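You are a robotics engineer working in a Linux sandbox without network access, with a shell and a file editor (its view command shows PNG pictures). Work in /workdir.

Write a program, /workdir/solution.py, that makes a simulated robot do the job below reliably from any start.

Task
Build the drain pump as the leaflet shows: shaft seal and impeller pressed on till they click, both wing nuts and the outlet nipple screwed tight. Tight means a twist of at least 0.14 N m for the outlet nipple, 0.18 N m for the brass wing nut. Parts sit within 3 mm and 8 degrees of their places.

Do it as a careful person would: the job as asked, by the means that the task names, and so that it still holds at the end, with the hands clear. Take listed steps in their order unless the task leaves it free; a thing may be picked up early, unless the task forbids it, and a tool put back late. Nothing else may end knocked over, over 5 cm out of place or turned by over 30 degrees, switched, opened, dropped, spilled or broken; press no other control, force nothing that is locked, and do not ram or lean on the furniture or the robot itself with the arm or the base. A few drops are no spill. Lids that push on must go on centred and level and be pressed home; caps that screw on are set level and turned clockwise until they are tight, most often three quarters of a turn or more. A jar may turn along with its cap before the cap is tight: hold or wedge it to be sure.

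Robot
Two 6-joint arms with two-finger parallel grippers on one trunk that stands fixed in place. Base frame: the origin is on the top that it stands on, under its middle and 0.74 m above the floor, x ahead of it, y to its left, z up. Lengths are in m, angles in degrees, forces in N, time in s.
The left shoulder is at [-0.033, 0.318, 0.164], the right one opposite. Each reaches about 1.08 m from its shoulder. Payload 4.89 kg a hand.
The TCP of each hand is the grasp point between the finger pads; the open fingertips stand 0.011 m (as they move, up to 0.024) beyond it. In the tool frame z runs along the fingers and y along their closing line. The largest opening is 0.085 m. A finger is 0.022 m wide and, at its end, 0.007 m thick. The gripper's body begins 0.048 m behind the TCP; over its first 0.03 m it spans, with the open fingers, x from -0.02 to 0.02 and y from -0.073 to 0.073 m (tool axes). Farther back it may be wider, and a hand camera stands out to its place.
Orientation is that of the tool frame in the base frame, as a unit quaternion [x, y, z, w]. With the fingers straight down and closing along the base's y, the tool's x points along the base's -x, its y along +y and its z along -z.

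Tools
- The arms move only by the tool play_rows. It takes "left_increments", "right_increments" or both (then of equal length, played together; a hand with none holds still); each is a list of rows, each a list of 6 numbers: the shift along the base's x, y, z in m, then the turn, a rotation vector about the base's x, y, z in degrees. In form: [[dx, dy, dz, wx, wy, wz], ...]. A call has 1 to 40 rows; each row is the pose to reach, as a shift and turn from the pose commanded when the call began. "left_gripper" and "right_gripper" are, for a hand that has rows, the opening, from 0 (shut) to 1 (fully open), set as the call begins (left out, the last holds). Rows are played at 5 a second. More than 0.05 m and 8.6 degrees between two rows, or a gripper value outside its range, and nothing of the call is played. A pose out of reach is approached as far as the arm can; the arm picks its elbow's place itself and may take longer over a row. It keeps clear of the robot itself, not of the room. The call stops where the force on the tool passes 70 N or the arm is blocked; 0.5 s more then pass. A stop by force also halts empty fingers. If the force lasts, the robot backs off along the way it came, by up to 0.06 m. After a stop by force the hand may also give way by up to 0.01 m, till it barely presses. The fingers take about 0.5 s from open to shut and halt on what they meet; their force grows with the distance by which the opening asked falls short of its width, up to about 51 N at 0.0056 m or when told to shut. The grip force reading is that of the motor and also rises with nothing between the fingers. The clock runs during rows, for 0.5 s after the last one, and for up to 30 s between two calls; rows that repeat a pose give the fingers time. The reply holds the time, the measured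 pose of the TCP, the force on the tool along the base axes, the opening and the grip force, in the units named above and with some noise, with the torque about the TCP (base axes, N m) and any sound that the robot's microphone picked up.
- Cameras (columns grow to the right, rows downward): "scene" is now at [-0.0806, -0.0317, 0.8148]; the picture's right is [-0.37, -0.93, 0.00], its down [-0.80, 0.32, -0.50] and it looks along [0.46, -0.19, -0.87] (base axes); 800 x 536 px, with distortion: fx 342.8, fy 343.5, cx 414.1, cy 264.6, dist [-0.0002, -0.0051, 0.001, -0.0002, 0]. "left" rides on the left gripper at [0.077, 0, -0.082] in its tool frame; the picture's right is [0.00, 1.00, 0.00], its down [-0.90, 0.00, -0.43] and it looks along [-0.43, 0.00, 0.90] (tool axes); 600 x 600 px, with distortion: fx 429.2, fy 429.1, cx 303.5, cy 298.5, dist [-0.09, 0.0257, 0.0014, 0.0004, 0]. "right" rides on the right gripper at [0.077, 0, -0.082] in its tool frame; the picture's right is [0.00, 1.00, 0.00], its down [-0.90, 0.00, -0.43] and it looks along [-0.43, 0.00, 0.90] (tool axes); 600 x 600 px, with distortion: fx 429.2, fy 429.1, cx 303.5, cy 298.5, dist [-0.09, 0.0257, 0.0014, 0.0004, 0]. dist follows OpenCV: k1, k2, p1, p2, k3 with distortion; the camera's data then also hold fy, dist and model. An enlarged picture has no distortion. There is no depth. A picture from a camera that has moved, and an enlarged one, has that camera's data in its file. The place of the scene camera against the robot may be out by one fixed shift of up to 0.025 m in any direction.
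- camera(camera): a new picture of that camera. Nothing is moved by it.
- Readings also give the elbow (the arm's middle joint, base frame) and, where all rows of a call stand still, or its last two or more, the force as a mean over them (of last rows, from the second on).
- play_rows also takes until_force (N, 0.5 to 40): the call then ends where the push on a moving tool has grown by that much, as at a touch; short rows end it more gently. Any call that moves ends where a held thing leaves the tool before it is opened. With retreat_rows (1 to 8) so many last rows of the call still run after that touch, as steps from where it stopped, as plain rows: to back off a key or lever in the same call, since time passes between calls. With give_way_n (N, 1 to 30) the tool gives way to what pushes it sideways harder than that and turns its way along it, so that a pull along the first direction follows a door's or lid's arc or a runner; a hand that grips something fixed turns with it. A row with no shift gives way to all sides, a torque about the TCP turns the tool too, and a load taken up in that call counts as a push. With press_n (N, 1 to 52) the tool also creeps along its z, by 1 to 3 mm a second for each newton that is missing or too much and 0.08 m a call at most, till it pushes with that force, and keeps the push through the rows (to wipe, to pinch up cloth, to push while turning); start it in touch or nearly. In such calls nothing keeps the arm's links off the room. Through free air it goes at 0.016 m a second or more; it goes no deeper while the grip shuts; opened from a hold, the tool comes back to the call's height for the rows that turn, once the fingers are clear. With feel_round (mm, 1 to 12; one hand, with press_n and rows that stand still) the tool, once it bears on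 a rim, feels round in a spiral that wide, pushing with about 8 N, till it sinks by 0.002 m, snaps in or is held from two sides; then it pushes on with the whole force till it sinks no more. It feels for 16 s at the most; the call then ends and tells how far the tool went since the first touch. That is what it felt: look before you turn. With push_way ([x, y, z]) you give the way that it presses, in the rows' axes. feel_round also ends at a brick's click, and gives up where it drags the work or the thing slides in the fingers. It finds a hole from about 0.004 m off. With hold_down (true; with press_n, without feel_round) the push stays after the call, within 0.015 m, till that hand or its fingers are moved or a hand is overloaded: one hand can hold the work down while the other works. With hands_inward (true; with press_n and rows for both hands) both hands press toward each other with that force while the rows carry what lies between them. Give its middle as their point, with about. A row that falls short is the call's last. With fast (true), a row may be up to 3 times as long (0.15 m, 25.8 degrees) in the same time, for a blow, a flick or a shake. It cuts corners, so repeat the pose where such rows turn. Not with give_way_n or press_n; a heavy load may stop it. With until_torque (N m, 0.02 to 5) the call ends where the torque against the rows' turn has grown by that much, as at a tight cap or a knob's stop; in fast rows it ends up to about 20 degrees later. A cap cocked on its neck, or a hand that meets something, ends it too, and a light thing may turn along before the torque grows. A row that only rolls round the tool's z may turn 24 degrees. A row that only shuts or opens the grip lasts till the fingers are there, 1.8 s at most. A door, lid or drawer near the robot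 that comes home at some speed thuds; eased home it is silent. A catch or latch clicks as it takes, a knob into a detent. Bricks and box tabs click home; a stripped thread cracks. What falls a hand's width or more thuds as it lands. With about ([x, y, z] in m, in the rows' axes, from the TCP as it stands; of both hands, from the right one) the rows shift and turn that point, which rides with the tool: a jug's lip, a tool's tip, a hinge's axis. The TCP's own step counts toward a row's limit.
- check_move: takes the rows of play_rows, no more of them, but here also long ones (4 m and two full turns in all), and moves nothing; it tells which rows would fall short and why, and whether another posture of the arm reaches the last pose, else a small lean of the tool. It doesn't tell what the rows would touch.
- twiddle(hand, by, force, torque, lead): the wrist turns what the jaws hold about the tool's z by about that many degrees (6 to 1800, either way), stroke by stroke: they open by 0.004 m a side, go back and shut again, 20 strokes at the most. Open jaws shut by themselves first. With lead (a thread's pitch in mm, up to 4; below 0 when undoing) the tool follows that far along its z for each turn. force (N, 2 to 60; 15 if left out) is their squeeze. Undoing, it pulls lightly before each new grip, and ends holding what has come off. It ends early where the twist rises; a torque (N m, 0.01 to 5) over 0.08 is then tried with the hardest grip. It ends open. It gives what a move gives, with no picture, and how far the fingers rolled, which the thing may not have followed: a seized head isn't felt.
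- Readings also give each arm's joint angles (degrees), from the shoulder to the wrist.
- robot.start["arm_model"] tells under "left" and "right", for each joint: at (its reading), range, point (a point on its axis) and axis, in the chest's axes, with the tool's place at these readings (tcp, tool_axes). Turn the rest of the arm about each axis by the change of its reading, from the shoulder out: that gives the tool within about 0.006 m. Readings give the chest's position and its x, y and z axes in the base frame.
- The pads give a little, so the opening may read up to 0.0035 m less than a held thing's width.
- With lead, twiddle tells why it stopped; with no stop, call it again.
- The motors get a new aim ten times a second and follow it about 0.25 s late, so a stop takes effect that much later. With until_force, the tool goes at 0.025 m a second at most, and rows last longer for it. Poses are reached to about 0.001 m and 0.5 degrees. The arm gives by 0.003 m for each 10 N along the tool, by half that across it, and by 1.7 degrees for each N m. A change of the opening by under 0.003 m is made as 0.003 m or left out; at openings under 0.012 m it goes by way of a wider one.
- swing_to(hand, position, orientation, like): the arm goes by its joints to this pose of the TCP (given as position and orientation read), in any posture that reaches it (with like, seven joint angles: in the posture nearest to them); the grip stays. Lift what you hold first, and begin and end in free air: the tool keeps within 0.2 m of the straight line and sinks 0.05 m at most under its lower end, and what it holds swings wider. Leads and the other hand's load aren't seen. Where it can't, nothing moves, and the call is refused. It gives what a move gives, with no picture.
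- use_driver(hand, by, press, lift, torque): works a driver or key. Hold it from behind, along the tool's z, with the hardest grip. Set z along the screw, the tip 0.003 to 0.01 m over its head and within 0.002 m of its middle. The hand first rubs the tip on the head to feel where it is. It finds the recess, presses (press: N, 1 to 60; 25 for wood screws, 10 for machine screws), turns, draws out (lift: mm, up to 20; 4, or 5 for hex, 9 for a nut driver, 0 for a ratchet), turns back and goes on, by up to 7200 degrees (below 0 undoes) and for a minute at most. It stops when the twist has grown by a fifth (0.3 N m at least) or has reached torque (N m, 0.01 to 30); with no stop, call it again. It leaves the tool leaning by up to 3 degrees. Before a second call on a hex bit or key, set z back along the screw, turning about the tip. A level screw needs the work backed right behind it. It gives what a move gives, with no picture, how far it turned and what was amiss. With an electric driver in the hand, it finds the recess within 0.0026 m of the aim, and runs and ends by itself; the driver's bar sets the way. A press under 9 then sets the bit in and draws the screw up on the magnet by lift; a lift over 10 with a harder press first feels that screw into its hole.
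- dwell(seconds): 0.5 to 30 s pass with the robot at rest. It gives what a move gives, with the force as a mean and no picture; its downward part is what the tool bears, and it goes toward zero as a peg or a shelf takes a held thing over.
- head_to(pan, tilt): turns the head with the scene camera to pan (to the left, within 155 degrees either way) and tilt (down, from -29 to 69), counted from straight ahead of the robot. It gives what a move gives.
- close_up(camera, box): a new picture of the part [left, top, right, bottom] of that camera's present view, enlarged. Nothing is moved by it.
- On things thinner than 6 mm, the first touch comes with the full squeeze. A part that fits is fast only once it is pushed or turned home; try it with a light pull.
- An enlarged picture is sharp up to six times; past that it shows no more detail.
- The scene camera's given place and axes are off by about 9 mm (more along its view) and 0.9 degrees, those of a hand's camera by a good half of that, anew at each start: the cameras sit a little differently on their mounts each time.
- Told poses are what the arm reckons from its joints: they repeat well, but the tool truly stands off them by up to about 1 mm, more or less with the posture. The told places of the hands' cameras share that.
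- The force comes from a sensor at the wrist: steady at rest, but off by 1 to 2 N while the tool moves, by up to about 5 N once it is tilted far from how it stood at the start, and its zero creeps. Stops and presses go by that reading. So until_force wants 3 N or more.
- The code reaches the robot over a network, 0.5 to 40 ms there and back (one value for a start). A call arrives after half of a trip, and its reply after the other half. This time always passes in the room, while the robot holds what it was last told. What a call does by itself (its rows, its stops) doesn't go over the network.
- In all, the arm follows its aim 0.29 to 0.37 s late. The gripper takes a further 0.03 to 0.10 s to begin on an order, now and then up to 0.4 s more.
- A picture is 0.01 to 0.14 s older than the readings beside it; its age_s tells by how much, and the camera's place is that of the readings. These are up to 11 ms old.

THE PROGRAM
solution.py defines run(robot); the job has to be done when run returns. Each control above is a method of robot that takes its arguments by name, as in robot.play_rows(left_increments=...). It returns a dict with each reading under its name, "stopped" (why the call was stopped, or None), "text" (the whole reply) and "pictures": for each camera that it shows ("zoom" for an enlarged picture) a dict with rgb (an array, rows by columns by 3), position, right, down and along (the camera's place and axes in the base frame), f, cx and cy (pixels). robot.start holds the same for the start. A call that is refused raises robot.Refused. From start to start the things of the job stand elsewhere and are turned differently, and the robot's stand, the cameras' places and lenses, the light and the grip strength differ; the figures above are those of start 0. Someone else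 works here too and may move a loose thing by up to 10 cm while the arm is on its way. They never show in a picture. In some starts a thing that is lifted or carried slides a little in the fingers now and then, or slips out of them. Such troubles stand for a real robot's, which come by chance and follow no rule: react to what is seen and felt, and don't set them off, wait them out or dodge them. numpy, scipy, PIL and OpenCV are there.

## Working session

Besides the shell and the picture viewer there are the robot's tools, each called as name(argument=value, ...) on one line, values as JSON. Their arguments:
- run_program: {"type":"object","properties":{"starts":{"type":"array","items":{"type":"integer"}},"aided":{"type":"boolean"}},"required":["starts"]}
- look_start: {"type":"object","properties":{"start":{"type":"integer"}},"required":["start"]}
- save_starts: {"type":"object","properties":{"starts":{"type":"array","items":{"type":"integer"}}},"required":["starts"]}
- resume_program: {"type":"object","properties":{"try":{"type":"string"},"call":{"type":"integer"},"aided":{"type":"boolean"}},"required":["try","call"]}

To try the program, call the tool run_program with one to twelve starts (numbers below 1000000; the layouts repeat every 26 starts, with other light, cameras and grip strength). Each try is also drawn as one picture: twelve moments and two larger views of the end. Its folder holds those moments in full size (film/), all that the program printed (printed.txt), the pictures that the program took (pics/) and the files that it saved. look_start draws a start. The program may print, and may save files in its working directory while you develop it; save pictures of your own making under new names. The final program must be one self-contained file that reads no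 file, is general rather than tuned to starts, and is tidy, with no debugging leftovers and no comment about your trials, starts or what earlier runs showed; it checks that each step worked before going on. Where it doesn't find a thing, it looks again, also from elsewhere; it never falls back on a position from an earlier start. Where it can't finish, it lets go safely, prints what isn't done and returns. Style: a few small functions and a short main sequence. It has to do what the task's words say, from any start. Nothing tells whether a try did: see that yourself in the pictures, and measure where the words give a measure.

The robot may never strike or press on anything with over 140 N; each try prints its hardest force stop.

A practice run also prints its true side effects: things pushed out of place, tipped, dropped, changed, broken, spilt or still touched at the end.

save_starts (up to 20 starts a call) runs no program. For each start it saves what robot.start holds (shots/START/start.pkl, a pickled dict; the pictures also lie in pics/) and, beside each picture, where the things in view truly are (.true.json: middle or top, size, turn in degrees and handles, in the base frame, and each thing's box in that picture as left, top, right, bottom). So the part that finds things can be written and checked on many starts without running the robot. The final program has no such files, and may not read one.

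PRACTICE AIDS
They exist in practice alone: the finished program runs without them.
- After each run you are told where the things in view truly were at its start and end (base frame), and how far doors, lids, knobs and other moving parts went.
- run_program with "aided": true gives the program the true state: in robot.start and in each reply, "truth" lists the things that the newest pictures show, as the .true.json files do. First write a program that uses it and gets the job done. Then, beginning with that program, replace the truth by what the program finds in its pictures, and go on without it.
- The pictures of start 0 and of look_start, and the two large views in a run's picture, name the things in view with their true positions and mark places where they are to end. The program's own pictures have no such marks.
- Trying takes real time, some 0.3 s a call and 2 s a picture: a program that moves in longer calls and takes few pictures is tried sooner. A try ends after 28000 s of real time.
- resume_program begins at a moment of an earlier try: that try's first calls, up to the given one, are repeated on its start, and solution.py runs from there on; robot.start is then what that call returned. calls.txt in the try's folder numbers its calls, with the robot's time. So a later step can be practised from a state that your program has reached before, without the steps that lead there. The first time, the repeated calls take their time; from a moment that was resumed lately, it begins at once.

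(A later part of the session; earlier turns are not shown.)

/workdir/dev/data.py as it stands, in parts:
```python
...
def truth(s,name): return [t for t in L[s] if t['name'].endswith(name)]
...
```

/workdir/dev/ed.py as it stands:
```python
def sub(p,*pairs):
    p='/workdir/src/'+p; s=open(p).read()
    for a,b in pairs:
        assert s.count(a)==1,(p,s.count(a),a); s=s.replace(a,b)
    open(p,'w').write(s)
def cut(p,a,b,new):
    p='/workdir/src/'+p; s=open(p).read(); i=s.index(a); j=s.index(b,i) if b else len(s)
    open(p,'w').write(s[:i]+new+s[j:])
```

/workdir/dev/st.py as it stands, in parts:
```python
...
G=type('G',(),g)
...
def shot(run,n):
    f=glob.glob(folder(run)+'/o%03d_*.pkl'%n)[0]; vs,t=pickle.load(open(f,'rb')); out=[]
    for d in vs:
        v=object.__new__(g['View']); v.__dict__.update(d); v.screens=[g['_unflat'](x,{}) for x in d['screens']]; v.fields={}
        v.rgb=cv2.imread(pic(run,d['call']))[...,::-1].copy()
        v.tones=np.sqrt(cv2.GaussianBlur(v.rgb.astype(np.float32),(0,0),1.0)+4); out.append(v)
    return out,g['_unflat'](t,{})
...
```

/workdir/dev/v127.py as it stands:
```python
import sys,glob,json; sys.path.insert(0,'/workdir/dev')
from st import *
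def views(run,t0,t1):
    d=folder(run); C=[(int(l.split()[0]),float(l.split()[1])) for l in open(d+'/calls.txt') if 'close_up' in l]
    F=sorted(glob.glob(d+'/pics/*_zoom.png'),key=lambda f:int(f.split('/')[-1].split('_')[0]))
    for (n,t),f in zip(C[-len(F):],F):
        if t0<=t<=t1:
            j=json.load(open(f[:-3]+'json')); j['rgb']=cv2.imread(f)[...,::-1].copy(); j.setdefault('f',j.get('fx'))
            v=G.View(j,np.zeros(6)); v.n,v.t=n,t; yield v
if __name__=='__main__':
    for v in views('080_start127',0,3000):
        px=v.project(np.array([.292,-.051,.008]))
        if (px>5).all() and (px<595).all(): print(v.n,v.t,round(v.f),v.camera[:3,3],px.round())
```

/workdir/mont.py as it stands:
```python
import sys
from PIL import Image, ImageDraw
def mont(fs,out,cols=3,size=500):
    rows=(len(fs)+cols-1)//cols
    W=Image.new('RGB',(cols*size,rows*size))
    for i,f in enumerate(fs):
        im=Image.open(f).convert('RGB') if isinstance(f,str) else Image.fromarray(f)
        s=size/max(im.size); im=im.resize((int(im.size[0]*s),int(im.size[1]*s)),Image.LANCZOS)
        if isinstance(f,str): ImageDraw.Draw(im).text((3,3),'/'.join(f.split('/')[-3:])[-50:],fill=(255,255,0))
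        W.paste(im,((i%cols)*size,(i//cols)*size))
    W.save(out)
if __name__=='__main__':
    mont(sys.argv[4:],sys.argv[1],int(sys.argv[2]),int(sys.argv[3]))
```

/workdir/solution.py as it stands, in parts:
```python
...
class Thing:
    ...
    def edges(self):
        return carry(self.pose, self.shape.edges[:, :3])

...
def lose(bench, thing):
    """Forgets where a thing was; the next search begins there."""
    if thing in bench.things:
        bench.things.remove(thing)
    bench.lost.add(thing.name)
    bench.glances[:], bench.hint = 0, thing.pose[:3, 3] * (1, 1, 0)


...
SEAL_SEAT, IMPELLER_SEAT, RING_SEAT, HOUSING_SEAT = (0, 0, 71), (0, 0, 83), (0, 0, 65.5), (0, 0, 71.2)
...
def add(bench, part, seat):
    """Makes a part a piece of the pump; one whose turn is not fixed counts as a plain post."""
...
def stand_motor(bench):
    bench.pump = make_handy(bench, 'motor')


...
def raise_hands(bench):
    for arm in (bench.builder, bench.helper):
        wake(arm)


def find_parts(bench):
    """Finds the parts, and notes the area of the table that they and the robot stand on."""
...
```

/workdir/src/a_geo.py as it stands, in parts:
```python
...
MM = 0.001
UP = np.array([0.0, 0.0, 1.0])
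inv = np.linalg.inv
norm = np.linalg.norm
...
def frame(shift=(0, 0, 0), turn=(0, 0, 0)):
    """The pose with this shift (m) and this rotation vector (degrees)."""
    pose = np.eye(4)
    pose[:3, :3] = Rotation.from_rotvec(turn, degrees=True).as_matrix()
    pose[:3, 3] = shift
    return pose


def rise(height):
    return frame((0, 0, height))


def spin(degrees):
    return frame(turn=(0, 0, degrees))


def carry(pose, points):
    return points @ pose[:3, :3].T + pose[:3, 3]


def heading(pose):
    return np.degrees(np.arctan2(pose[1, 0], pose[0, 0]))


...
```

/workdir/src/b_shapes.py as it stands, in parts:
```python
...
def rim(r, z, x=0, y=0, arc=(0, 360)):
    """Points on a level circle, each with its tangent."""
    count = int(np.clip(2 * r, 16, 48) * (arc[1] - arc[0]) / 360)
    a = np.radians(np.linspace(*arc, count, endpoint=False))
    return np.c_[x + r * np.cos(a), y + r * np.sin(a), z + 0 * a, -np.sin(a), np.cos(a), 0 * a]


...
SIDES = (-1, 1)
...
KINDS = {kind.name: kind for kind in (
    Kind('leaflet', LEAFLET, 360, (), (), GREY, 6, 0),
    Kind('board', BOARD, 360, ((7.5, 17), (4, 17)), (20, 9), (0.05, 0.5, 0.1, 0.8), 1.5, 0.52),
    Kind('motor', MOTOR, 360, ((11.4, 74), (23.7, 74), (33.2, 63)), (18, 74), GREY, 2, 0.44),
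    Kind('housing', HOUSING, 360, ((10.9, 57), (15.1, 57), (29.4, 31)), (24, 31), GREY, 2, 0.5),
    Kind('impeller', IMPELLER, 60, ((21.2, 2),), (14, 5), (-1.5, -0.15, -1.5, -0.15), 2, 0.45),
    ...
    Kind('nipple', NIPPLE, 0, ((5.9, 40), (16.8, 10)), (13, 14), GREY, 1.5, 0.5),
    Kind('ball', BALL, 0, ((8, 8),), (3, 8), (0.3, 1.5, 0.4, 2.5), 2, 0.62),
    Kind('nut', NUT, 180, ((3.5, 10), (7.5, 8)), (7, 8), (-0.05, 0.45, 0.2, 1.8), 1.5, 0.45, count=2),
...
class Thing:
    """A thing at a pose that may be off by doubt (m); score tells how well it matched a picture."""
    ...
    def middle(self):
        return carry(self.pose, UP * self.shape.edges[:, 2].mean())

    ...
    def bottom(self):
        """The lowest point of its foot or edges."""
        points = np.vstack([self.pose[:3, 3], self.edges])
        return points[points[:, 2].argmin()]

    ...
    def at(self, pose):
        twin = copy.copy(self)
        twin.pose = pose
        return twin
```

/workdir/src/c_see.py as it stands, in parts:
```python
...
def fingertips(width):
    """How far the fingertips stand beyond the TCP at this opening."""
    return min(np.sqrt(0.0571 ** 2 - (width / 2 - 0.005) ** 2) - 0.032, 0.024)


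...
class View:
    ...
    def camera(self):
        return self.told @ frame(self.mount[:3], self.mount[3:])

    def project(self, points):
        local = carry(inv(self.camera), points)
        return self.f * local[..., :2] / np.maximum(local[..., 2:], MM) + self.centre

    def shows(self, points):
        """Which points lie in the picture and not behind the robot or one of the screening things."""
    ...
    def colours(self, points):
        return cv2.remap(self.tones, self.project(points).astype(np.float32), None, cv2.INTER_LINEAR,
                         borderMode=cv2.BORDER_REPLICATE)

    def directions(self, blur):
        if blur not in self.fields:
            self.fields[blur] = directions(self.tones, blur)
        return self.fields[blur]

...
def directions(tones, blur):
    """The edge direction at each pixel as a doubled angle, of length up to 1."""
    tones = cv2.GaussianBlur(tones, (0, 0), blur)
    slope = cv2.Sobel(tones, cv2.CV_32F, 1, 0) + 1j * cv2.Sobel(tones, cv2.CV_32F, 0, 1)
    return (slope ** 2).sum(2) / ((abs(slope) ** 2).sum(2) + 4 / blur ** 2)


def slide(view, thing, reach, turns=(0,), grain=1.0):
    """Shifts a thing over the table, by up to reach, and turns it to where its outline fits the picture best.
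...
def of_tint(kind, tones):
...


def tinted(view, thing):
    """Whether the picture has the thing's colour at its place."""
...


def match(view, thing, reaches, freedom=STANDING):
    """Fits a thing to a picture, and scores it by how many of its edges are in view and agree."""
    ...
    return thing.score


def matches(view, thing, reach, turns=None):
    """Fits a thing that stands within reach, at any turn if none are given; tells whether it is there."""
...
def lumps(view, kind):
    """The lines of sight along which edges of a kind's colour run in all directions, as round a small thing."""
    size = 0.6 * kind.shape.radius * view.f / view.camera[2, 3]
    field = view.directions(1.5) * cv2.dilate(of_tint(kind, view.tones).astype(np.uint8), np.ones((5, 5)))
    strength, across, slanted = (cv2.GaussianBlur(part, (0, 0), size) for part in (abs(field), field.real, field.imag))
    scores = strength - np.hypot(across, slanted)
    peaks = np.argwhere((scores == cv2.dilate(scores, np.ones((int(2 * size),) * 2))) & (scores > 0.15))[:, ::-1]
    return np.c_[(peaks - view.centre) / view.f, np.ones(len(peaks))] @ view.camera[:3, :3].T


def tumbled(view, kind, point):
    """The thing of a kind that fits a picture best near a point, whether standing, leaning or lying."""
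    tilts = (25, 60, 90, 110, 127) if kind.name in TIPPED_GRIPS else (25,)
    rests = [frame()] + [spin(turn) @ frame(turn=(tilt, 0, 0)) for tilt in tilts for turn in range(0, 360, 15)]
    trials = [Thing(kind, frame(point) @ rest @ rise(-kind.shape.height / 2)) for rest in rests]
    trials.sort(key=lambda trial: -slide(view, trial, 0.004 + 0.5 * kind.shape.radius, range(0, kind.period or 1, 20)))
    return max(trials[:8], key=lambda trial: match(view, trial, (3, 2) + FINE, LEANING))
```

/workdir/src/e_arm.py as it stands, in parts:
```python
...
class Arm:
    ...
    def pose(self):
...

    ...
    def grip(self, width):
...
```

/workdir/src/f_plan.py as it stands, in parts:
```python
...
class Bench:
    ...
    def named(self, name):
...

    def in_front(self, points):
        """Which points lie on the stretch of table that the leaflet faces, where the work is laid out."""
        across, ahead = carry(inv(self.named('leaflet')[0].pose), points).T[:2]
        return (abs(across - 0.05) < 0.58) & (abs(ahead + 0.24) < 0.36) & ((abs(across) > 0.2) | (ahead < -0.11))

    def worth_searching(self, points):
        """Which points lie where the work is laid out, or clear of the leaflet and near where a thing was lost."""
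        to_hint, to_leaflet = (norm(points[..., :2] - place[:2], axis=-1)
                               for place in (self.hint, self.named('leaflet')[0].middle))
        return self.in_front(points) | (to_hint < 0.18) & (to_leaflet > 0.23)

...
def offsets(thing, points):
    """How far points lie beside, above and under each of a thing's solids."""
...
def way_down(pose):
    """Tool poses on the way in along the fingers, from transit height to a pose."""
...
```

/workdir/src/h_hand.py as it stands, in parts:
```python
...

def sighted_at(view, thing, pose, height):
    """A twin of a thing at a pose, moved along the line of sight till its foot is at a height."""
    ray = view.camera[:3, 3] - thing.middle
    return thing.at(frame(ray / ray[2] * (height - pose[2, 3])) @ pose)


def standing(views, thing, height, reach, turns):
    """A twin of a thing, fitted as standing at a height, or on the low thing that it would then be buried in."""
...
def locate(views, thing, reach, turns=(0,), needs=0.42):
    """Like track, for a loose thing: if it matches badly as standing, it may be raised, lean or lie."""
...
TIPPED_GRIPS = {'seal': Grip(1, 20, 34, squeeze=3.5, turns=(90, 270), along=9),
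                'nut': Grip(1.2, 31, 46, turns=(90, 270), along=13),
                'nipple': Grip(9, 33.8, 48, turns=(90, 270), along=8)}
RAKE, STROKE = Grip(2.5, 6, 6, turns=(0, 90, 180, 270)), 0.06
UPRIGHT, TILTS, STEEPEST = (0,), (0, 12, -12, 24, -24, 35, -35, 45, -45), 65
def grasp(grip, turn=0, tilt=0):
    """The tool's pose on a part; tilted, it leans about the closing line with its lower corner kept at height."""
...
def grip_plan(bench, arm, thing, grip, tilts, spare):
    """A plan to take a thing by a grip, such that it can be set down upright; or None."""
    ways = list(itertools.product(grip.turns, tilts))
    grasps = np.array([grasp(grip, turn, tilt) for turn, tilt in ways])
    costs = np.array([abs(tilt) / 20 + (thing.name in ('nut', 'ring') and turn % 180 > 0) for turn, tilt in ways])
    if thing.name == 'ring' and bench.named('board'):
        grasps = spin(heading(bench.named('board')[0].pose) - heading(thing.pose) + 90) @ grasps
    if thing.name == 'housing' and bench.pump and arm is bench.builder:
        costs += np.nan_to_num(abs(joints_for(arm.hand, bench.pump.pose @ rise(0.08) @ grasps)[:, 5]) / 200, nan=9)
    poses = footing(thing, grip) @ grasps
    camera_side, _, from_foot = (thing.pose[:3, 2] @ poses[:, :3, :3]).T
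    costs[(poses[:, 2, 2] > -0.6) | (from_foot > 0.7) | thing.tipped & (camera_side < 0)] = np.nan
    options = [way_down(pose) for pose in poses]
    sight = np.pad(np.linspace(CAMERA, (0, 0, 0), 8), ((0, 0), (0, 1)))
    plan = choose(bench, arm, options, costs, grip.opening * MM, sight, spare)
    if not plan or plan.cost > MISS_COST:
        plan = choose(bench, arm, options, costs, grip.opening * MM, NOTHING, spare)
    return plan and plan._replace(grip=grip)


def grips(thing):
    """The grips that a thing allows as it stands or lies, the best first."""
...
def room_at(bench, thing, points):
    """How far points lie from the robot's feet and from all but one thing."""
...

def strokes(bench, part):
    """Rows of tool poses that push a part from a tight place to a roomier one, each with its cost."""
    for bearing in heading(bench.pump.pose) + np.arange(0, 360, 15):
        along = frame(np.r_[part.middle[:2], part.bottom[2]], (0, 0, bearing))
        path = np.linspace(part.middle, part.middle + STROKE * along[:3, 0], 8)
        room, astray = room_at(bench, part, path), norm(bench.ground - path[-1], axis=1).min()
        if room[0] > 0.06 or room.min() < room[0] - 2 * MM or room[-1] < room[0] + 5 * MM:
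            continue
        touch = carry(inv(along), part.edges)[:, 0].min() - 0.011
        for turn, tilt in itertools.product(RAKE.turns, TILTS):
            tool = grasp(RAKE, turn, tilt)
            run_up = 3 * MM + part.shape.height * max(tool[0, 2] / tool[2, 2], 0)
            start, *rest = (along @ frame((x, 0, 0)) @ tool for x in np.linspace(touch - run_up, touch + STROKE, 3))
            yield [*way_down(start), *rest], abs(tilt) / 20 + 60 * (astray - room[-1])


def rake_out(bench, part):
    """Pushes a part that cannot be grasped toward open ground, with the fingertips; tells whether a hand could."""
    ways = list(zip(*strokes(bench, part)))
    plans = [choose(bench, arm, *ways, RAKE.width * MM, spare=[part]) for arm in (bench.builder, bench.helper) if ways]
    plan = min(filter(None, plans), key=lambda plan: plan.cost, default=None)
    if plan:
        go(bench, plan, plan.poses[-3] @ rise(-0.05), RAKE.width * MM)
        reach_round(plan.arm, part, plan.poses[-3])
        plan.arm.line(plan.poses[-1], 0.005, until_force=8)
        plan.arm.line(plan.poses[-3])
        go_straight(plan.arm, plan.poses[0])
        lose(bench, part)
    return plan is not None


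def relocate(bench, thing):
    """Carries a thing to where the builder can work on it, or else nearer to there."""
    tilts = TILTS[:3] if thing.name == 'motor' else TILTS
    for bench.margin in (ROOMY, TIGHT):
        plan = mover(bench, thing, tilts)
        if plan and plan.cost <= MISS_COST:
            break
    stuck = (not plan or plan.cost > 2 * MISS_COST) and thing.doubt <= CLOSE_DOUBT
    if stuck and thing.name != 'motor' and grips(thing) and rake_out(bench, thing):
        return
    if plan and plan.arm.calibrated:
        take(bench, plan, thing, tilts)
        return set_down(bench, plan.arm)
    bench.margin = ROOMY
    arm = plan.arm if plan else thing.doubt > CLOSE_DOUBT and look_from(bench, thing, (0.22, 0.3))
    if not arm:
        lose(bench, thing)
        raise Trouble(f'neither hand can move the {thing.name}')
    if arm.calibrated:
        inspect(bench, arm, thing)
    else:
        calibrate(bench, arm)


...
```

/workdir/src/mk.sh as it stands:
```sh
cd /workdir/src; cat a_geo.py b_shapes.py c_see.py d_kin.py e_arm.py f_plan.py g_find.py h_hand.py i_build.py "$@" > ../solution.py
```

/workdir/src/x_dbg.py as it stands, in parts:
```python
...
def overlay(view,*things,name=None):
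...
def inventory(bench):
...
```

View /tmp/m.png

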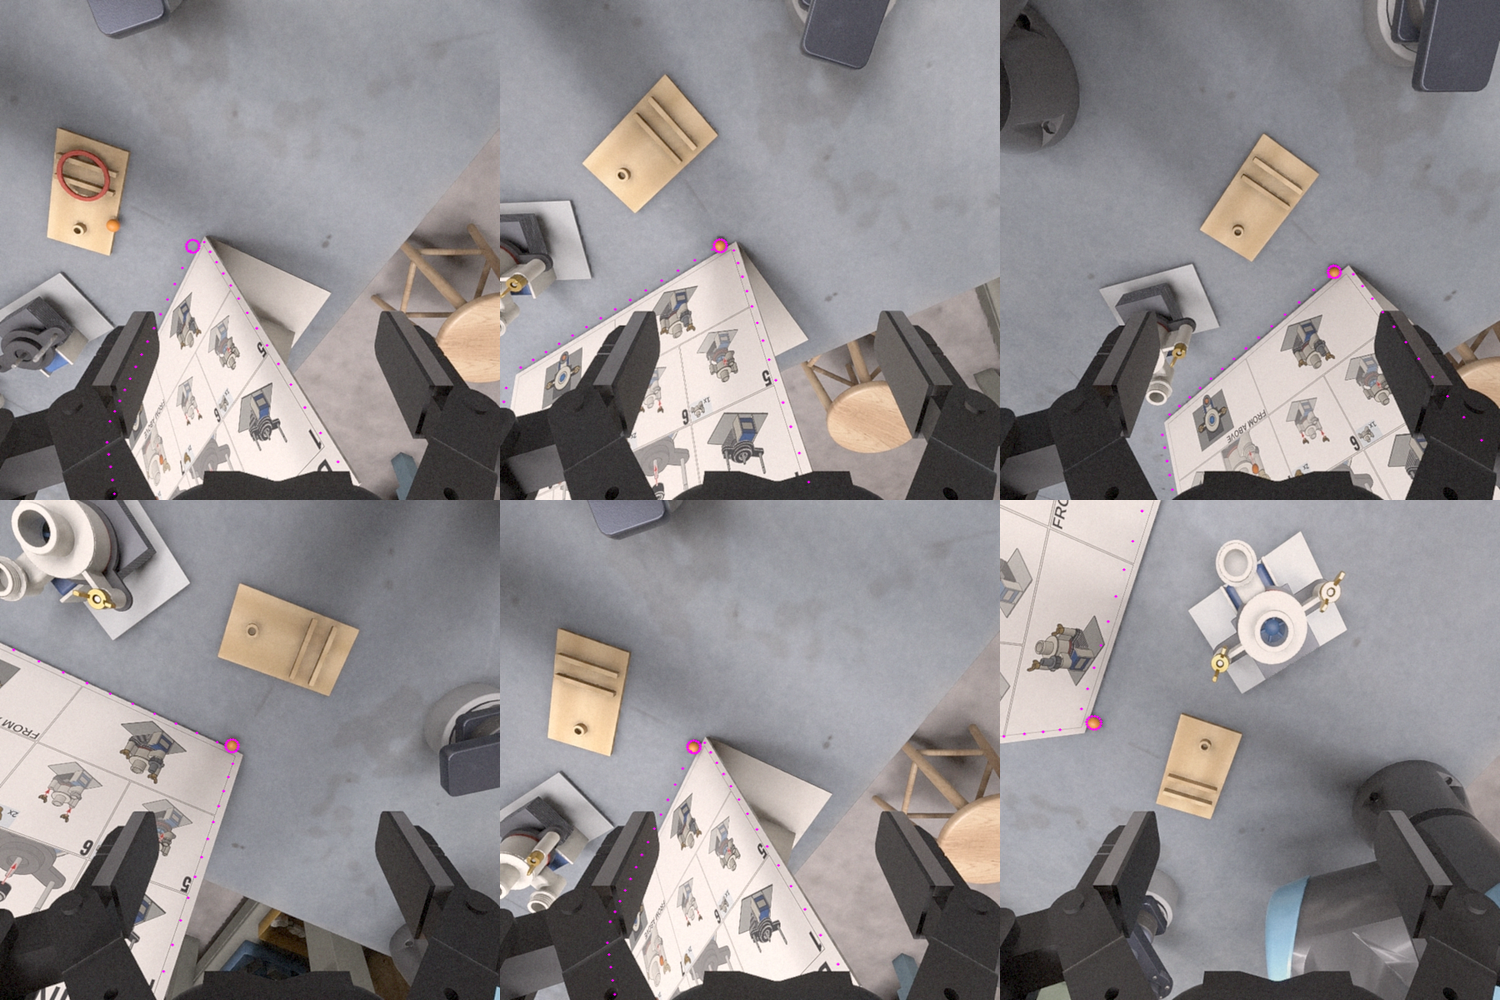

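```bash
cd /workdir && cat > /tmp/a.py <<'E'
import sys; sys.path.insert(0,'/workdir/dev')
from v127 import *
import mont
def tints(v,t):
    radius,height=t.kind.skin
    spots=np.array([G.rim(8,0)[:,:3]*part*radius/8+height*G.UP for part in (0.8,1,1.2)])*G.MM
    return (-2*np.diff(np.log(v.colours(G.carry(t.pose,spots))))).reshape(-1,2)
out=[]
for f in sorted(glob.glob('/workdir/runs/0[3-7]*/o*_ball.pkl')):
    run=f.split('/')[-2]; n=int(f.split('/')[-1][1:4])
    try: vs,t=shot(run,n)
    except Exception as e: continue
    if t.score<.6: continue
    T=tints(vs[-1],t); out.append((np.percentile(T[:,0],70),np.percentile(T[:,1],70),run,n,t.score))
out.sort()
print(len(out))
for o in out[:14]+out[-3:]: print('%.2f %.2f'%o[:2],o[2:])
# collar
for v in views('080_start127',1000,1400):
    t=G.Thing(G.KINDS['ball'],G.frame((.195,-.154,0),(0,0,-35))@G.frame((.04,0,.009)))
    if v.shows(t.middle[None])[0] and v.f>500:
        G.slide(v,t,.012); G.match(v,t,(2,1,1)); T=tints(v,t); print(v.n,round(v.f),'%.2f'%t.score,np.percentile(T,70,axis=0))
E
python /tmp/a.py
```

```text
85
0.42 0.91 ('076_start192', 22, np.float64(1.0))
0.43 0.85 ('055_start90', 91, np.float64(1.0))
0.44 0.90 ('076_start192', 105, np.float64(1.0))
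0.47 0.95 ('076_start192', 101, np.float64(1.0))
0.47 0.82 ('055_start97', 2, np.float64(0.9))
0.48 0.85 ('076_start192', 106, np.float64(1.0))
0.48 0.94 ('055_start95', 7, np.float64(1.0))
0.48 0.84 ('076_start192', 102, np.float64(0.9643871445654918))
0.50 0.87 ('058_start108', 13, np.float64(1.0))
0.50 0.96 ('079_start158', 1, np.float64(1.0))
0.51 0.95 ('076_start166', 96, np.float64(1.0))
0.51 0.86 ('055_start94', 55, np.float64(1.0))
0.51 0.94 ('054_start75', 5, np.float64(1.0))
0.51 0.91 ('054_start75', 1, np.float64(0.9375))
0.64 1.02 ('055_start91', 77, np.float64(1.0))
0.64 1.05 ('067_start114', 61, np.float64(1.0))
0.68 1.10 ('055_start91', 78, np.float64(0.8100925873009824))
650 2093 0.41 [0.317 0.426]
658 2134 0.33 [0.431 0.548]
659 2170 0.00 [0.478 0.728]
664 2206 0.54 [0.229 0.29 ]
706 2238 0.26 [0.357 0.435]
710 1882 0.38 [0.251 0.342]
716 2333 0.60 [0.237 0.302]
717 2315 0.00 [0.233 0.302]
726 2120 0.29 [0.313 0.408]
731 2134 0.40 [0.371 0.48 ]
740 2153 0.62 [0.376 0.529]
743 1838 0.66 [0.262 0.332]
745 2326 0.62 [0.32  0.426]
750 2253 0.15 [0.24 0.31]
```

```bash
cd /workdir && cat > /tmp/a.py <<'E'
import sys; sys.path.insert(0,'/workdir/dev')
from v127 import *
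def tints(v,t):
    radius,height=t.kind.skin
    spots=np.array([G.rim(8,0)[:,:3]*part*radius/8+height*G.UP for part in (0.8,1,1.2)])*G.MM
    return (-2*np.diff(np.log(v.colours(G.carry(t.pose,spots))))).reshape(-1,2)
out=[]
for d in sorted(glob.glob('/workdir/runs/0[5-8]*_start*')):
    run=d.split('/')[-1]; s=int(run.split('start')[1]); tb=truth(s%26,'ball')[0]
    try:
      for v in views(run,0,45):
        t=G.Thing(G.KINDS['ball'],G.frame(np.array(tb['centre'])-[0,0,.008]))
        if not v.shows(t.middle[None])[0]: continue
        if G.matches(v,t,.022):
            T=tints(v,t); out.append((np.percentile(T[:,1],75),np.percentile(T[:,0],75),run,v.n,round(v.f),round(t.score,2)))
    except Exception as e: pass
out.sort(); print(len(out))
for o in out[:16]: print('%.2f %.2f'%o[:2],o[2:])
E
time python /tmp/a.py
```

```text
434
0.41 0.35 ('069_start135', 4, 320, np.float64(0.89))
0.44 0.37 ('055_start95', 5, 316, np.float64(0.82))
0.45 0.42 ('059_start118', 4, 313, np.float64(0.74))
0.45 0.35 ('059_start122', 4, 318, np.float64(0.76))
0.46 0.39 ('055_start94', 5, 311, np.float64(0.69))
0.46 0.36 ('067_start114', 5, 324, np.float64(0.84))
0.47 0.41 ('056_start99', 4, 334, np.float64(0.78))
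0.48 0.37 ('059_start114', 4, 324, np.float64(0.94))
0.51 0.40 ('072_start160', 4, 347, np.float64(0.84))
0.51 0.47 ('076_start128', 5, 330, np.float64(0.69))
0.51 0.42 ('056_start109', 5, 330, np.float64(0.82))
0.52 0.42 ('055_start96', 5, 359, np.float64(0.79))
0.52 0.40 ('076_start160', 5, 347, np.float64(0.92))
0.53 0.46 ('055_start98', 5, 339, np.float64(0.81))
0.56 0.43 ('080_start130', 4, 351, np.float64(0.76))
0.56 0.42 ('072_start155', 4, 333, np.float64(0.88))
real	0m37.944s
user	0m35.165s
sys	0m2.183s
```

```bash
cd /workdir && cat dev/ed.py; python - <<'E'
import sys; sys.path.insert(0,'/workdir/dev')
from ed import sub
sub('f_plan.py',('''    def in_front(self, points):
        """Which points lie on the stretch of table that the leaflet faces, where the work is laid out."""
        across, ahead = carry(inv(self.named('leaflet')[0].pose), points).T[:2]
        return (abs(across - 0.05) < 0.58) & (abs(ahead + 0.24) < 0.36) & ((abs(across) > 0.2) | (ahead < -0.11))
''','''    def in_front(self, points, limit=-0.11):
        """Which points lie on the stretch of table that the leaflet faces, where the work is laid out."""
        across, ahead = carry(inv(self.named('leaflet')[0].pose), points).T[:2]
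        return (abs(across - 0.05) < 0.58) & (abs(ahead + 0.24) < 0.36) & ((abs(across) > 0.2) | (ahead < limit))
'''),('''        """Which points lie where the work is laid out, or clear of the leaflet and near where a thing was lost."""
''','''        """Which points lie where the work is laid out, or where a lost thing may have rolled to."""
'''),('''        return self.in_front(points) | (to_hint < 0.18) & (to_leaflet > 0.23)''','''        return self.in_front(points, -0.075 if self.lost else -0.11) | (to_hint < 0.18) & (to_leaflet > 0.23)'''))
sub('b_shapes.py',('(0.3, 1.5, 0.4, 2.5)','(0.3, 1.5, 0.58, 2.5)'))
sub('c_see.py',('''    tilts = (25, 60, 90, 110, 127) if kind.name in TIPPED_GRIPS else (25,)
''','''    tilts = (25, 60, 90, 110, 127) if kind.name in TIPPED_GRIPS else (25, 60, 90)
'''),('''    trials.sort(key=lambda trial: -slide(view, trial, 0.004''','''    trials = [sighted_at(view, trial, trial.pose, trial.pose[2, 3] - min(trial.bottom[2], 0)) for trial in trials]
    trials.sort(key=lambda trial: -slide(view, trial, 0.004'''),
('''def tumbled(view''','''def sighted_at(view, thing, pose, height):
    """A twin of a thing at a pose, moved along the line of sight till its foot is at a height."""
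    ray = view.camera[:3, 3] - thing.middle
    return thing.at(frame(ray / ray[2] * (height - pose[2, 3])) @ pose)


def tumbled(view'''))
sub('h_hand.py',('''def sighted_at(view, thing, pose, height):
    """A twin of a thing at a pose, moved along the line of sight till its foot is at a height."""
    ray = view.camera[:3, 3] - thing.middle
    return thing.at(frame(ray / ray[2] * (height - pose[2, 3])) @ pose)


''',''))
E
cat > /tmp/a.py <<'E'
import sys,time; sys.path.insert(0,'/workdir/dev')
from v127 import *
import mont
k=G.KINDS['ring']; c=np.array([.161,-.12,.029]); ims=[]
for v in views('080_start218',275,700):
    if not v.shows(c[None])[0]: continue
    eye=v.camera[:3,3]
    if v.f<420:
        rays=G.lumps(v,k); pts=[eye+r*(.029-eye[2])/r[2] for r in rays]
        print('wide',v.n,len(pts),min([np.linalg.norm(p-c) for p in pts],default=9).__round__(3))
    else:
        ray=v.camera[:3,:3]@np.r_[(np.array(v.rgb.shape[1::-1])/2-v.centre)/v.f,1]; p=eye+ray*(.002-eye[2])/ray[2]
        t0=time.time(); t=G.tumbled(v,k,p); s=t.score; a=G.P(t.pose); ti=G.tinted(v,t); ok=G.locate([v],t,.002)
        print('zoom',v.n,'%.2f'%s,a,ti,ok,G.P(t.pose),round(time.time()-t0,1)); ims.append(G.overlay(v,t))
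if ims: mont.mont(ims[:12],'/tmp/m.png',4,350)
E
python /tmp/a.py
```

```text
def sub(p,*pairs):
    p='/workdir/src/'+p; s=open(p).read()
    for a,b in pairs:
        assert s.count(a)==1,(p,s.count(a),a); s=s.replace(a,b)
    open(p,'w').write(s)
def cut(p,a,b,new):
    p='/workdir/src/'+p; s=open(p).read(); i=s.index(a); j=s.index(b,i) if b else len(s)
    open(p,'w').write(s[:i]+new+s[j:])
wide 191 0 9
wide 192 0 9
wide 195 0 9
wide 196 0 9
wide 199 0 9
wide 200 0 9
wide 202 0 9
wide 203 0 9
wide 283 1 0.047
wide 284 1 0.049
wide 289 1 0.049
wide 290 1 0.049
wide 347 1 5.626
wide 348 1 5.637
wide 376 0 9
wide 377 0 9
```

```bash
cd /workdir && cat > /tmp/b.py <<'E'
import sys,time; sys.path.insert(0,'/workdir/dev')
from v127 import *
kind=G.KINDS['ring']; c=np.array([.161,-.12,.029])
for view in views('080_start218',185,1000):
    if not view.shows(c[None])[0] or view.f>420: continue
    size = 0.6 * kind.shape.radius * view.f / view.camera[2, 3]
    field = view.directions(1.5) * cv2.dilate(G.of_tint(kind, view.tones).astype(np.uint8), np.ones((5, 5)))
    strength, across, slanted = (cv2.GaussianBlur(part, (0, 0), size) for part in (abs(field), field.real, field.imag))
    scores = strength - np.hypot(across, slanted)
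    peaks = np.argwhere((scores == cv2.dilate(scores, np.ones((int(2 * size),) * 2))) & (scores > 0.02))
    px=view.project(c)
    print(view.n,view.camera[:3,3].round(2),[(round(float(scores[tuple(p)]),2),int(np.linalg.norm(p[::-1]-px))) for p in peaks])
E
python /tmp/b.py
```

```text
129 [-0.13 -0.24  0.39] [(0.03, 400), (0.28, 188), (0.28, 169), (0.06, 87)]
147 [-0.   -0.24  0.23] [(0.2, 267), (0.05, 157)]
157 [-0.17 -0.33  0.39] [(0.26, 128), (0.05, 72)]
159 [ 0.07 -0.22  0.23] [(0.19, 300), (0.05, 171)]
167 [ 0.07 -0.24  0.22] [(0.19, 288)]
191 [ 0.35 -0.15  0.39] [(0.14, 32), (0.15, 11), (0.05, 83)]
192 [ 0.35 -0.15  0.39] [(0.15, 33), (0.14, 10), (0.07, 87)]
195 [ 0.03 -0.16  0.39] [(0.1, 40), (0.11, 36)]
196 [ 0.03 -0.16  0.39] [(0.1, 39), (0.11, 36)]
199 [ 0.21 -0.07  0.39] [(0.04, 33), (0.04, 42), (0.1, 119), (0.02, 346), (0.06, 425), (0.14, 494)]
200 [ 0.21 -0.07  0.39] [(0.04, 34), (0.04, 40), (0.09, 117), (0.06, 425), (0.14, 494)]
202 [-0.22 -0.36  0.39] [(0.05, 81)]
203 [-0.22 -0.36  0.39] [(0.04, 79)]
283 [-0.23 -0.38  0.33] [(0.28, 35), (0.07, 209)]
284 [-0.23 -0.38  0.33] [(0.27, 35), (0.08, 211)]
289 [-0.23 -0.38  0.33] [(0.27, 35), (0.08, 209)]
290 [-0.23 -0.38  0.33] [(0.27, 35), (0.08, 211)]
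347 [-0.33 -0.42  0.25] [(0.07, 19), (0.03, 124), (0.19, 245), (0.03, 442)]
348 [-0.33 -0.42  0.25] [(0.07, 19), (0.04, 123), (0.19, 245), (0.02, 443)]
376 [-0.02 -0.19  0.39] [(0.13, 32), (0.04, 84), (0.12, 15)]
377 [-0.02 -0.19  0.39] [(0.13, 32), (0.07, 87), (0.12, 15)]
390 [-0.33 -0.42  0.25] [(0.08, 19), (0.03, 123), (0.2, 246)]
391 [-0.33 -0.42  0.25] [(0.08, 19), (0.04, 124), (0.2, 246), (0.02, 442)]
395 [-0.33 -0.42  0.25] [(0.08, 19), (0.04, 124), (0.19, 245)]
396 [-0.33 -0.42  0.25] [(0.08, 19), (0.04, 124), (0.19, 245)]
412 [-0.33 -0.42  0.25] [(0.08, 19), (0.03, 122), (0.2, 244), (0.02, 443)]
413 [-0.33 -0.42  0.25] [(0.08, 19), (0.03, 122), (0.2, 245), (0.02, 443)]
455 [-0.2  -0.54  0.39] [(0.07, 11)]
456 [-0.2  -0.54  0.39] [(0.07, 11)]
458 [-0.2  -0.54  0.39] [(0.07, 11)]
459 [-0.2  -0.54  0.39] [(0.07, 11)]
462 [-0.02 -0.19  0.39] [(0.13, 32), (0.06, 86), (0.12, 16)]
463 [-0.02 -0.19  0.39] [(0.13, 32), (0.08, 88), (0.12, 16)]
468 [ 0.21 -0.07  0.39] [(0.04, 33), (0.05, 41), (0.11, 117), (0.06, 424), (0.15, 494)]
469 [ 0.21 -0.07  0.39] [(0.04, 34), (0.04, 41), (0.11, 117), (0.07, 425), (0.15, 495)]
488 [0.25 0.04 0.39] [(0.11, 145), (0.07, 20), (0.06, 43)]
489 [0.25 0.04 0.39] [(0.11, 146), (0.07, 19), (0.05, 43)]
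```

```bash
cd /workdir && python - <<'E'
import sys; sys.path.insert(0,'/workdir/dev')
from ed import sub
sub('c_see.py',('''    size = 0.6 * kind.shape.radius * view.f / view.camera[2, 3]
''','''    spread, needs = (1.1, 0.05) if kind.name == 'ring' else (0.6, 0.15)
    size = spread * kind.shape.radius * view.f / view.camera[2, 3]
'''),('(scores > 0.15))[:, ::-1]','(scores > needs))[:, ::-1]'))
sub('h_hand.py',('''def rake_out(bench, part):
    """Pushes a part that cannot be grasped toward open ground, with the fingertips; tells whether a hand could."""
    ways = list(zip(*strokes(bench, part)))
''','''def topplings(bench, part):
    """Rows of tool poses that push a part that lies on its rim over onto its foot, each with its cost."""
    for side in SIDES if part.name == 'ring' else SIDES[:1]:
        x, y, _ = side * part.pose[:3, 2]
        along = frame(part.middle + UP * part.shape.radius / 2, (0, 0, np.degrees(np.arctan2(y, x))))
        touch = carry(inv(along), part.edges)[:, 0].min() - 0.011
        room = min(room_at(bench, part, carry(along, np.array([0.03, 0, 0]))), 0.05)
        for turn, tilt in itertools.product(RAKE.turns, TILTS[:5]):
            start, *rest = (along @ frame((touch + x, 0, 0)) @ grasp(RAKE, turn, tilt) for x in (-0.012, 0.01, 0.03))
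            yield [*way_down(start), *rest], abs(tilt) / 20 + 60 * (0.05 - room)


def rake_out(bench, part):
    """Pushes a part that cannot be grasped over, or toward open ground; tells whether a hand could."""
    ways = list(zip(*(strokes if grips(part) else topplings)(bench, part)))
'''),("thing.name != 'motor' and grips(thing) and rake_out","thing.name != 'motor' and rake_out"),
('''    if thing.name == 'ring' and bench.named('board'):
        grasps = spin(heading(bench.named('board')[0].pose) - heading(thing.pose) + 90) @ grasps
''','''    for board in bench.named('board') if thing.name == 'ring' else ():
        grasps = spin(heading(board.pose) - heading(thing.pose) + 90) @ grasps
        tips = (thing.pose @ grasps @ rise(fingertips(grip.width * MM) - 3 * MM))[:, :, 3] * (1, 1, 1, 0)
        beside, above, _ = offsets(board, tips[:, :3])
        costs += 3 * ((beside < 0.017) & (above < 0)).any(1)
'''))
sub('h_hand.py',('''        tips = (thing.pose @ grasps @ rise(fingertips(grip.width * MM) - 3 * MM))[:, :, 3] * (1, 1, 1, 0)
        beside, above, _ = offsets(board, tips[:, :3])
''','''        beside, above, _ = offsets(board, (thing.pose @ grasps @ rise(fingertips(grip.width * MM)))[:, :3, 3])
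'''))
E
grep -n "def grip_plan" -A24 src/h_hand.py
```

```text
173:def grip_plan(bench, arm, thing, grip, tilts, spare):
174-    """A plan to take a thing by a grip, such that it can be set down upright; or None."""
175-    ways = list(itertools.product(grip.turns, tilts))
176-    grasps = np.array([grasp(grip, turn, tilt) for turn, tilt in ways])
177-    costs = np.array([abs(tilt) / 20 + (thing.name in ('nut', 'ring') and turn % 180 > 0) for turn, tilt in ways])
178-    for board in bench.named('board') if thing.name == 'ring' else ():
179-        grasps = spin(heading(board.pose) - heading(thing.pose) + 90) @ grasps
180-        beside, above, _ = offsets(board, (thing.pose @ grasps @ rise(fingertips(grip.width * MM)))[:, :3, 3])
181-        costs += 3 * ((beside < 0.017) & (above < 0)).any(1)
182-    if thing.name == 'housing' and bench.pump and arm is bench.builder:
183-        costs += np.nan_to_num(abs(joints_for(arm.hand, bench.pump.pose @ rise(0.08) @ grasps)[:, 5]) / 200, nan=9)
184-    poses = footing(thing, grip) @ grasps
185-    camera_side, _, from_foot = (thing.pose[:3, 2] @ poses[:, :3, :3]).T
186-    costs[(poses[:, 2, 2] > -0.6) | (from_foot > 0.7) | thing.tipped & (camera_side < 0)] = np.nan
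187-    options = [way_down(pose) for pose in poses]
188-    sight = np.pad(np.linspace(CAMERA, (0, 0, 0), 8), ((0, 0), (0, 1)))
189-    plan = choose(bench, arm, options, costs, grip.opening * MM, sight, spare)
190-    if not plan or plan.cost > MISS_COST:
191-        plan = choose(bench, arm, options, costs, grip.opening * MM, NOTHING, spare)
192-    return plan and plan._replace(grip=grip)
193-
194-
195-def grips(thing):
196-    """The grips that a thing allows as it stands or lies, the best first."""
197-    if not thing.tipped:
```

```bash
cd /workdir && python - <<'E'
import sys; sys.path.insert(0,'/workdir/dev')
from ed import sub,cut
sub('h_hand.py',('''        beside, above, _ = offsets(board, (thing.pose @ grasps @ rise(fingertips(grip.width * MM)))[:, :3, 3])
        costs += 3 * ((beside < 0.017) & (above < 0)).any(1)
''','''        at_collar = norm((thing.pose @ grasps - board.pose)[:, :2, 3], axis=1) < 0.028
        costs += 3 * at_collar
'''))
cut('h_hand.py','def strokes','def rake_out','''def pushes(part, along, cost):
    """Rows of tool poses that push a part with the fingertips along the x axis of a pose, each with its cost."""
    touch = carry(inv(along), part.edges)[:, 0].min() - 0.011
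    for turn, tilt in itertools.product(RAKE.turns, TILTS):
        tool = grasp(RAKE, turn, tilt)
        run_up = 3 * MM + (part.edges[:, 2].max() - along[2, 3]) * max(tool[0, 2] / tool[2, 2], 0)
        start, *rest = (along @ frame((x, 0, 0)) @ tool for x in np.linspace(touch - run_up, touch + STROKE, 3))
        yield [*way_down(start), *rest], cost + abs(tilt) / 20


def strokes(bench, part):
    """Pushes that bring a part from a tight place to a roomier one."""
    for bearing in heading(bench.pump.pose) + np.arange(0, 360, 15):
        along = frame(np.r_[part.middle[:2], part.bottom[2]], (0, 0, bearing))
        path = np.linspace(part.middle, part.middle + STROKE * along[:3, 0], 8)
        room, astray = room_at(bench, part, path), norm(bench.ground - path[-1], axis=1).min()
        if room[0] < 0.06 and room.min() > room[0] - 2 * MM and room[-1] > room[0] + 5 * MM:
            yield from pushes(part, along, 60 * (astray - room[-1]))


def topplings(bench, part):
    """Pushes that tip a part from its rim onto its foot; the ring may fall either way."""
    for side in SIDES if part.name == 'ring' else SIDES[:1]:
        way = side * part.pose[:3, 2]
        along = frame(part.middle + (part.middle - part.bottom) * UP / 2, UP * np.degrees(np.arctan2(way[1], way[0])))
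        yield from pushes(part, along, -60 * min(room_at(bench, part, part.middle + 0.03 * way), 0.06))


''')
E
cat > src/z.py <<'E'

def _pre(bench):
    bench.pump=Thing(KINDS['motor'],frame())
    for n,s in (('seal',SEAL_SEAT),('impeller',IMPELLER_SEAT)): add(bench,Thing(KINDS[n],frame()),s); bench.loose[n]=0
    KINDS['motor']=bench.pump.kind; bench.pump=None; bench.loose['ring']=0
    raise_hands(bench); find_parts(bench); inventory(bench); stand_motor(bench)
    bench.loose['ring']=1; lose(bench,Thing(KINDS['ring'],frame((.1,-.15,0))))
STEPS=(('pre',_pre),)+STEPS[7:8]
E
sed -i 's/^RESUME=.*/RESUME=None/' src/y.py; sh src/mk.sh x_dbg.py y.py z.py; python /tmp/a.py
```

```text
wide 191 1 0.012
wide 192 1 0.014
wide 195 0 9
wide 196 0 9
wide 199 1 0.689
wide 200 1 0.689
wide 202 0 9
wide 203 0 9
wide 283 1 0.04
wide 284 1 0.042
wide 289 1 0.042
wide 290 1 0.042
wide 347 1 5.63
wide 348 1 5.637
wide 376 1 0.013
wide 377 1 0.013
```

resume_program(try="080_start218", call=190)

```text
start 218: the program ran to its end; ended at 424 s after 98 calls; force stops 1, the hardest at 70 N; side effects: none; picture: runs/081_start218/film.png
truly, at the start (base frame, m): drain pump motor middle [0.197, 0.079, 0.056], turned -93.0 degrees; sealing ring middle [-0.034, -0.263, 0.022], turned 53.0 degrees; pump housing middle [0.167, 0.303, 0.029], turned -104.0 degrees; check ball middle [0.105, -0.037, 0.008], turned -38.0 degrees; shaft seal middle [0.273, -0.132, 0.006], turned 167.0 degrees; impeller middle [0.174, -0.097, 0.007], turned 59.0 degrees; brass wing nut middle [0.044, 0.282, 0.009], turned 162.0 degrees; outlet nipple middle [0.067, 0.127, 0.02], turned -49.0 degrees
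truly, at the end (base frame, m): 
END t=424 pics=34 cpu=30
```

```bash
cd /workdir && cut -c1-200 runs/081_start218/log.txt | tail -70; ls runs/081_start218/*.jpg | head -30
```

```text
   seen motor (199.1 64.3 0.0 | -92.6 lean 0.0) doubt 0.050 score 0.63
   seen motor (202.2 65.2 0.0 | -91.7 lean 0.0) doubt 0.050 score 0.59
   seen motor (202.2 64.6 0.0 | -92.0 lean 0.0) doubt 0.050 score 0.64
   seen motor (201.9 92.7 0.0 | -93.8 lean 0.0) doubt 0.012 score 0.79
   seen motor (206.1 79.6 0.0 | -93.0 lean 0.0) doubt 0.012 score 0.58
   seen motor (205.4 74.2 0.0 | -93.6 lean 0.0) doubt 0.012 score 0.82
   inv leaflet (-162.9 88.9 0.0 | 84.8 lean 0.0) doubt 0.012 score 0.37
   inv motor (205.4 74.2 0.0 | -93.6 lean 0.0) doubt 0.012 score 0.82
   inv housing (198.5 293.7 0.0 | -104.0 lean 0.0) doubt 0.012 score 0.86
   inv ball (109.4 -24.3 0.0 | 0.0 lean 0.0) doubt 0.012 score 0.93
   inv nipple (76.1 123.3 0.0 | 0.0 lean 0.0) doubt 0.012 score 0.80
   inv board (31.9 -182.1 0.0 | 56.9 lean 0.0) doubt 0.012 score 0.82
   inv nut (100.4 29.4 0.0 | 95.2 lean 0.0) doubt 0.012 score 0.62
   inv nut (55.0 277.0 0.0 | 161.1 lean 0.0) doubt 0.012 score 0.71
   align motor 4 views (196.8 79.3 0.0 | -93.7 lean 0.0) share 0.94 o001_cal mount [ 5.56  0.47  3.93 -0.37  0.53  0.34]
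  r:attempt #25 t=322 (213.3 69.5 162.2 | -30.0 lean 0.4) w=85.3 g=0 F=[0.1 0.5 0.2] T=[-0.08  0.01  0.04]  
STEP 1 lay the ring round the boss call 25 t=322 cpu=16
   track motor True (196.8 79.1 0.0 | -93.6 lean 0.0) share 0.95 o002_pump
   red (196.8 79.1 65.5 | -93.6 lean 0.0) share 0.00 o003_red
   seen motor (198.6 80.2 0.0 | -93.6 lean 0.0) doubt 0.012 score 0.84
   lumps ring call 33: []
   lumps ring call 37: [[182, -109, 1]]
   tumbled ring at [ 182. -109.    1.] (161.0 -119.5 28.7 | 73.0 lean 90.4) share 0.68 o004_tum
   track ring True (160.8 -119.6 29.2 | 73.0 lean 90.4) share 0.66 o005_ring
   track ring True (158.5 -119.0 29.1 | 73.0 lean 89.3) share 0.77 o006_ring
  r:reach_rou #42 t=349 (145.9 -114.8 73.1 | 163.1 lean 0.3) w=5.8 g=0 F=[-0.1  0.4  0.3] T=[-0.07 -0.04  0.02]  
  r:reach_rou #43 t=350 (145.4 -115.6 69.9 | 163.1 lean 0.3) w=5.8 g=0 F=[0.  0.6 0.3] T=[-0.1  -0.06  0.03]  
  r:rake_out #44 t=354 (205.8 -132.9 70.6 | 162.6 lean 0.3) w=5.8 g=0 F=[-0.3  0.6  0.1] T=[-0.12 -0.07  0.01]  
  r:rake_out #45 t=355 (145.9 -115.3 70.7 | 163.0 lean 0.2) w=5.8 g=0 F=[0.4 0.3 0.3] T=[-0.05  0.02  0.04]  
   track ball False (105.7 -36.0 0.0 | 0.0 lean 0.0) share 0.00 o007_ball
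   track ring True (193.6 -128.5 0.0 | 0.0 lean 0.0) share 0.95 o008_ring
   track ring True (193.9 -128.7 0.0 | 0.0 lean 0.7) share 0.80 o009_ring
  r:reach_rou #54 t=370 (179.9 -149.8 28.8 | 146.2 lean 0.9) w=14.0 g=0 F=[0.2 0.4 0.6] T=[-0.08  0.    0.04]  
  r:reach_rou #55 t=371 (181.1 -150.1 25.6 | 146.2 lean 0.9) w=14.0 g=0 F=[0.1 0.4 0.5] T=[-0.06 -0.02  0.03]  
  r:reach_dee #56 t=372 (177.4 -154.4 25.7 | 146.2 lean 0.9) w=14.0 g=0 F=[0.3 0.5 0.3] T=[-0.11  0.03  0.04]  
  r:reach_dee #57 t=373 (177.7 -154.2 24.4 | 146.2 lean 0.8) w=14.0 g=0 F=[0.2 0.8 1.2] T=[-0.12 -0.03  0.02] stopped in row 3 (right hand): the force on the tool changed by as much as was asked; the 
  r:reach_dee #58 t=374 (177.5 -154.1 25.3 | 146.2 lean 0.9) w=14.0 g=0 F=[0.3 0.5 0.1] T=[-0.11  0.02  0.04]  
  r:take    #60 t=377 (178.3 -154.9 50.0 | 146.0 lean 0.8) w=6.8 g=48 F=[-0.1  0.6  0.3] T=[-0.09 -0.05  0.01]  
   track motor True (197.1 79.0 0.0 | -93.7 lean 0.0) share 0.93 o010_pump
   track motor True (197.0 78.8 0.0 | -93.7 lean 0.0) share 0.92 o011_pump
  r:lower   #68 t=385 (171.5 79.7 120.4 | 86.2 lean 0.1) w=6.8 g=49 F=[0.4 0.3 1.3] T=[-0.06  0.03  0.05] stopped in row 6 (right hand): the force on the tool changed by as much as was asked; the comm
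  r:release #70 t=388 (171.2 79.6 171.1 | 86.2 lean 0.1) w=14.0 g=0 F=[0.  0.3 0.1] T=[-0.07 -0.04  0.01]  
   red (197.0 78.8 65.5 | -93.7 lean 0.0) share 0.64 o012_red
   track motor True (196.9 79.0 0.0 | -93.7 lean 0.0) share 0.86 o013_pump
  r:settle_ri #76 t=393 (197.3 78.1 138.6 | 131.2 lean 0.3) w=11.9 g=0 F=[-0.1  0.4  0.4] T=[-0.07 -0.03  0.03]  
  r:settle_ri #77 t=395 (197.5 79.1 121.8 | 131.2 lean 0.3) w=11.9 g=0 F=[-0.1  0.3  0.9] T=[-0.06 -0.01  0.03]  
  r:settle_ri #80 t=399 (196.0 79.2 139.6 | 131.2 lean 0.3) w=11.9 g=0 F=[0.1 0.9 0. ] T=[-0.14 -0.03  0.02]  
  r:settle_ri #81 t=400 (197.1 78.9 134.1 | 131.2 lean 0.1) w=73.4 g=0 F=[0.2 0.1 0.5] T=[-0.03  0.    0.04]  
  r:settle_ri #82 t=403 (197.0 78.6 85.9 | 131.2 lean 0.1) w=73.4 g=0 F=[0.1 0.1 0.4] T=[-0.03  0.01  0.01]  
  r:settle_ri #85 t=407 (197.0 79.0 134.6 | 131.2 lean 0.1) w=74.9 g=0 F=[ 0.6  0.5 -0.2] T=[-0.1   0.07  0.02]  
  r:settle_ri #86 t=408 (197.1 78.9 136.4 | 131.2 lean 0.1) w=49.7 g=0 F=[0.3 0.  0.1] T=[-0.01  0.    0.  ]  
  r:settle_ri #87 t=411 (197.2 79.3 91.6 | 131.2 lean 0.1) w=50.0 g=1 F=[0.5 0.2 2.6] T=[-0.1   0.05  0.03]  
  r:settle_ri #90 t=415 (197.0 78.4 135.6 | 131.2 lean 0.3) w=49.7 g=0 F=[-0.1  0.2 -0.1] T=[-0.06 -0.02  0.  ]  
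  r:settle_ri #91 t=416 (196.7 78.5 160.8 | 131.2 lean 0.4) w=70.9 g=0 F=[0.1 0.6 0. ] T=[-0.13 -0.04  0.02]  
   red (196.9 79.0 65.5 | -93.7 lean 0.0) share 1.00 o014_red
   inv leaflet (-162.9 88.9 0.0 | 84.8 lean 0.0) doubt 0.012 score 0.37
   inv motor (196.9 79.0 0.0 | -93.7 lean 0.0) doubt 0.002 score 0.82
   inv housing (198.5 293.7 0.0 | -104.0 lean 0.0) doubt 0.012 score 0.86
   inv ball (105.7 -36.0 0.0 | 0.0 lean 0.0) doubt 0.012 score 0.95
   inv nipple (76.1 123.3 0.0 | 0.0 lean 0.0) doubt 0.012 score 0.80
   inv board (26.9 -192.7 0.0 | 56.4 lean 0.0) doubt 0.012 score 0.86
   inv nut (97.3 17.9 0.0 | 96.9 lean 0.0) doubt 0.012 score 0.71
   inv nut (55.0 277.0 0.0 | 161.1 lean 0.0) doubt 0.012 score 0.71
The pump is built.
  r:free_hand #93 t=418 (196.7 78.3 199.8 | 131.2 lean 0.3) w=70.9 g=0 F=[-0.1  0.4 -0.2] T=[-0.09 -0.04  0.  ]  
  l:free_hand #94 t=419 (361.6 286.2 390.1 | 179.9 lean 0.0) w=85.3 g=0 F=[0.3 0.2 0.2] T=[-0.03  0.06  0.02]  
  r:free_hand #95 t=420 (196.8 78.4 199.7 | 131.2 lean 0.3) w=70.9 g=0 F=[ 0.2  0.5 -0.2] T=[-0.09  0.    0.01]  
  l:free_hand #96 t=421 (361.6 286.2 390.1 | 179.9 lean 0.0) w=85.3 g=0 F=[0.4 0.4 0.2] T=[-0.06  0.07  0.01]  
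  r:withdraw #97 t=423 (196.7 78.2 300.0 | 131.2 lean 0.3) w=70.9 g=0 F=[-0.2  0.4  0.2] T=[-0.05 -0.06  0.01]  
  l:withdraw #98 t=424 (361.6 286.2 390.1 | 179.9 lean 0.0) w=85.3 g=0 F=[0.2 0.3 0.1] T=[-0.03  0.04  0.02]  
runs/081_start218/o001_cal.jpg
runs/081_start218/o002_pump.jpg
runs/081_start218/o003_red.jpg
runs/081_start218/o004_tum.jpg
runs/081_start218/o005_ring.jpg
runs/081_start218/o006_ring.jpg
runs/081_start218/o007_ball.jpg
runs/081_start218/o008_ring.jpg
runs/081_start218/o009_ring.jpg
runs/081_start218/o010_pump.jpg
runs/081_start218/o011_pump.jpg
runs/081_start218/o012_red.jpg
runs/081_start218/o013_pump.jpg
runs/081_start218/o014_red.jpg
```

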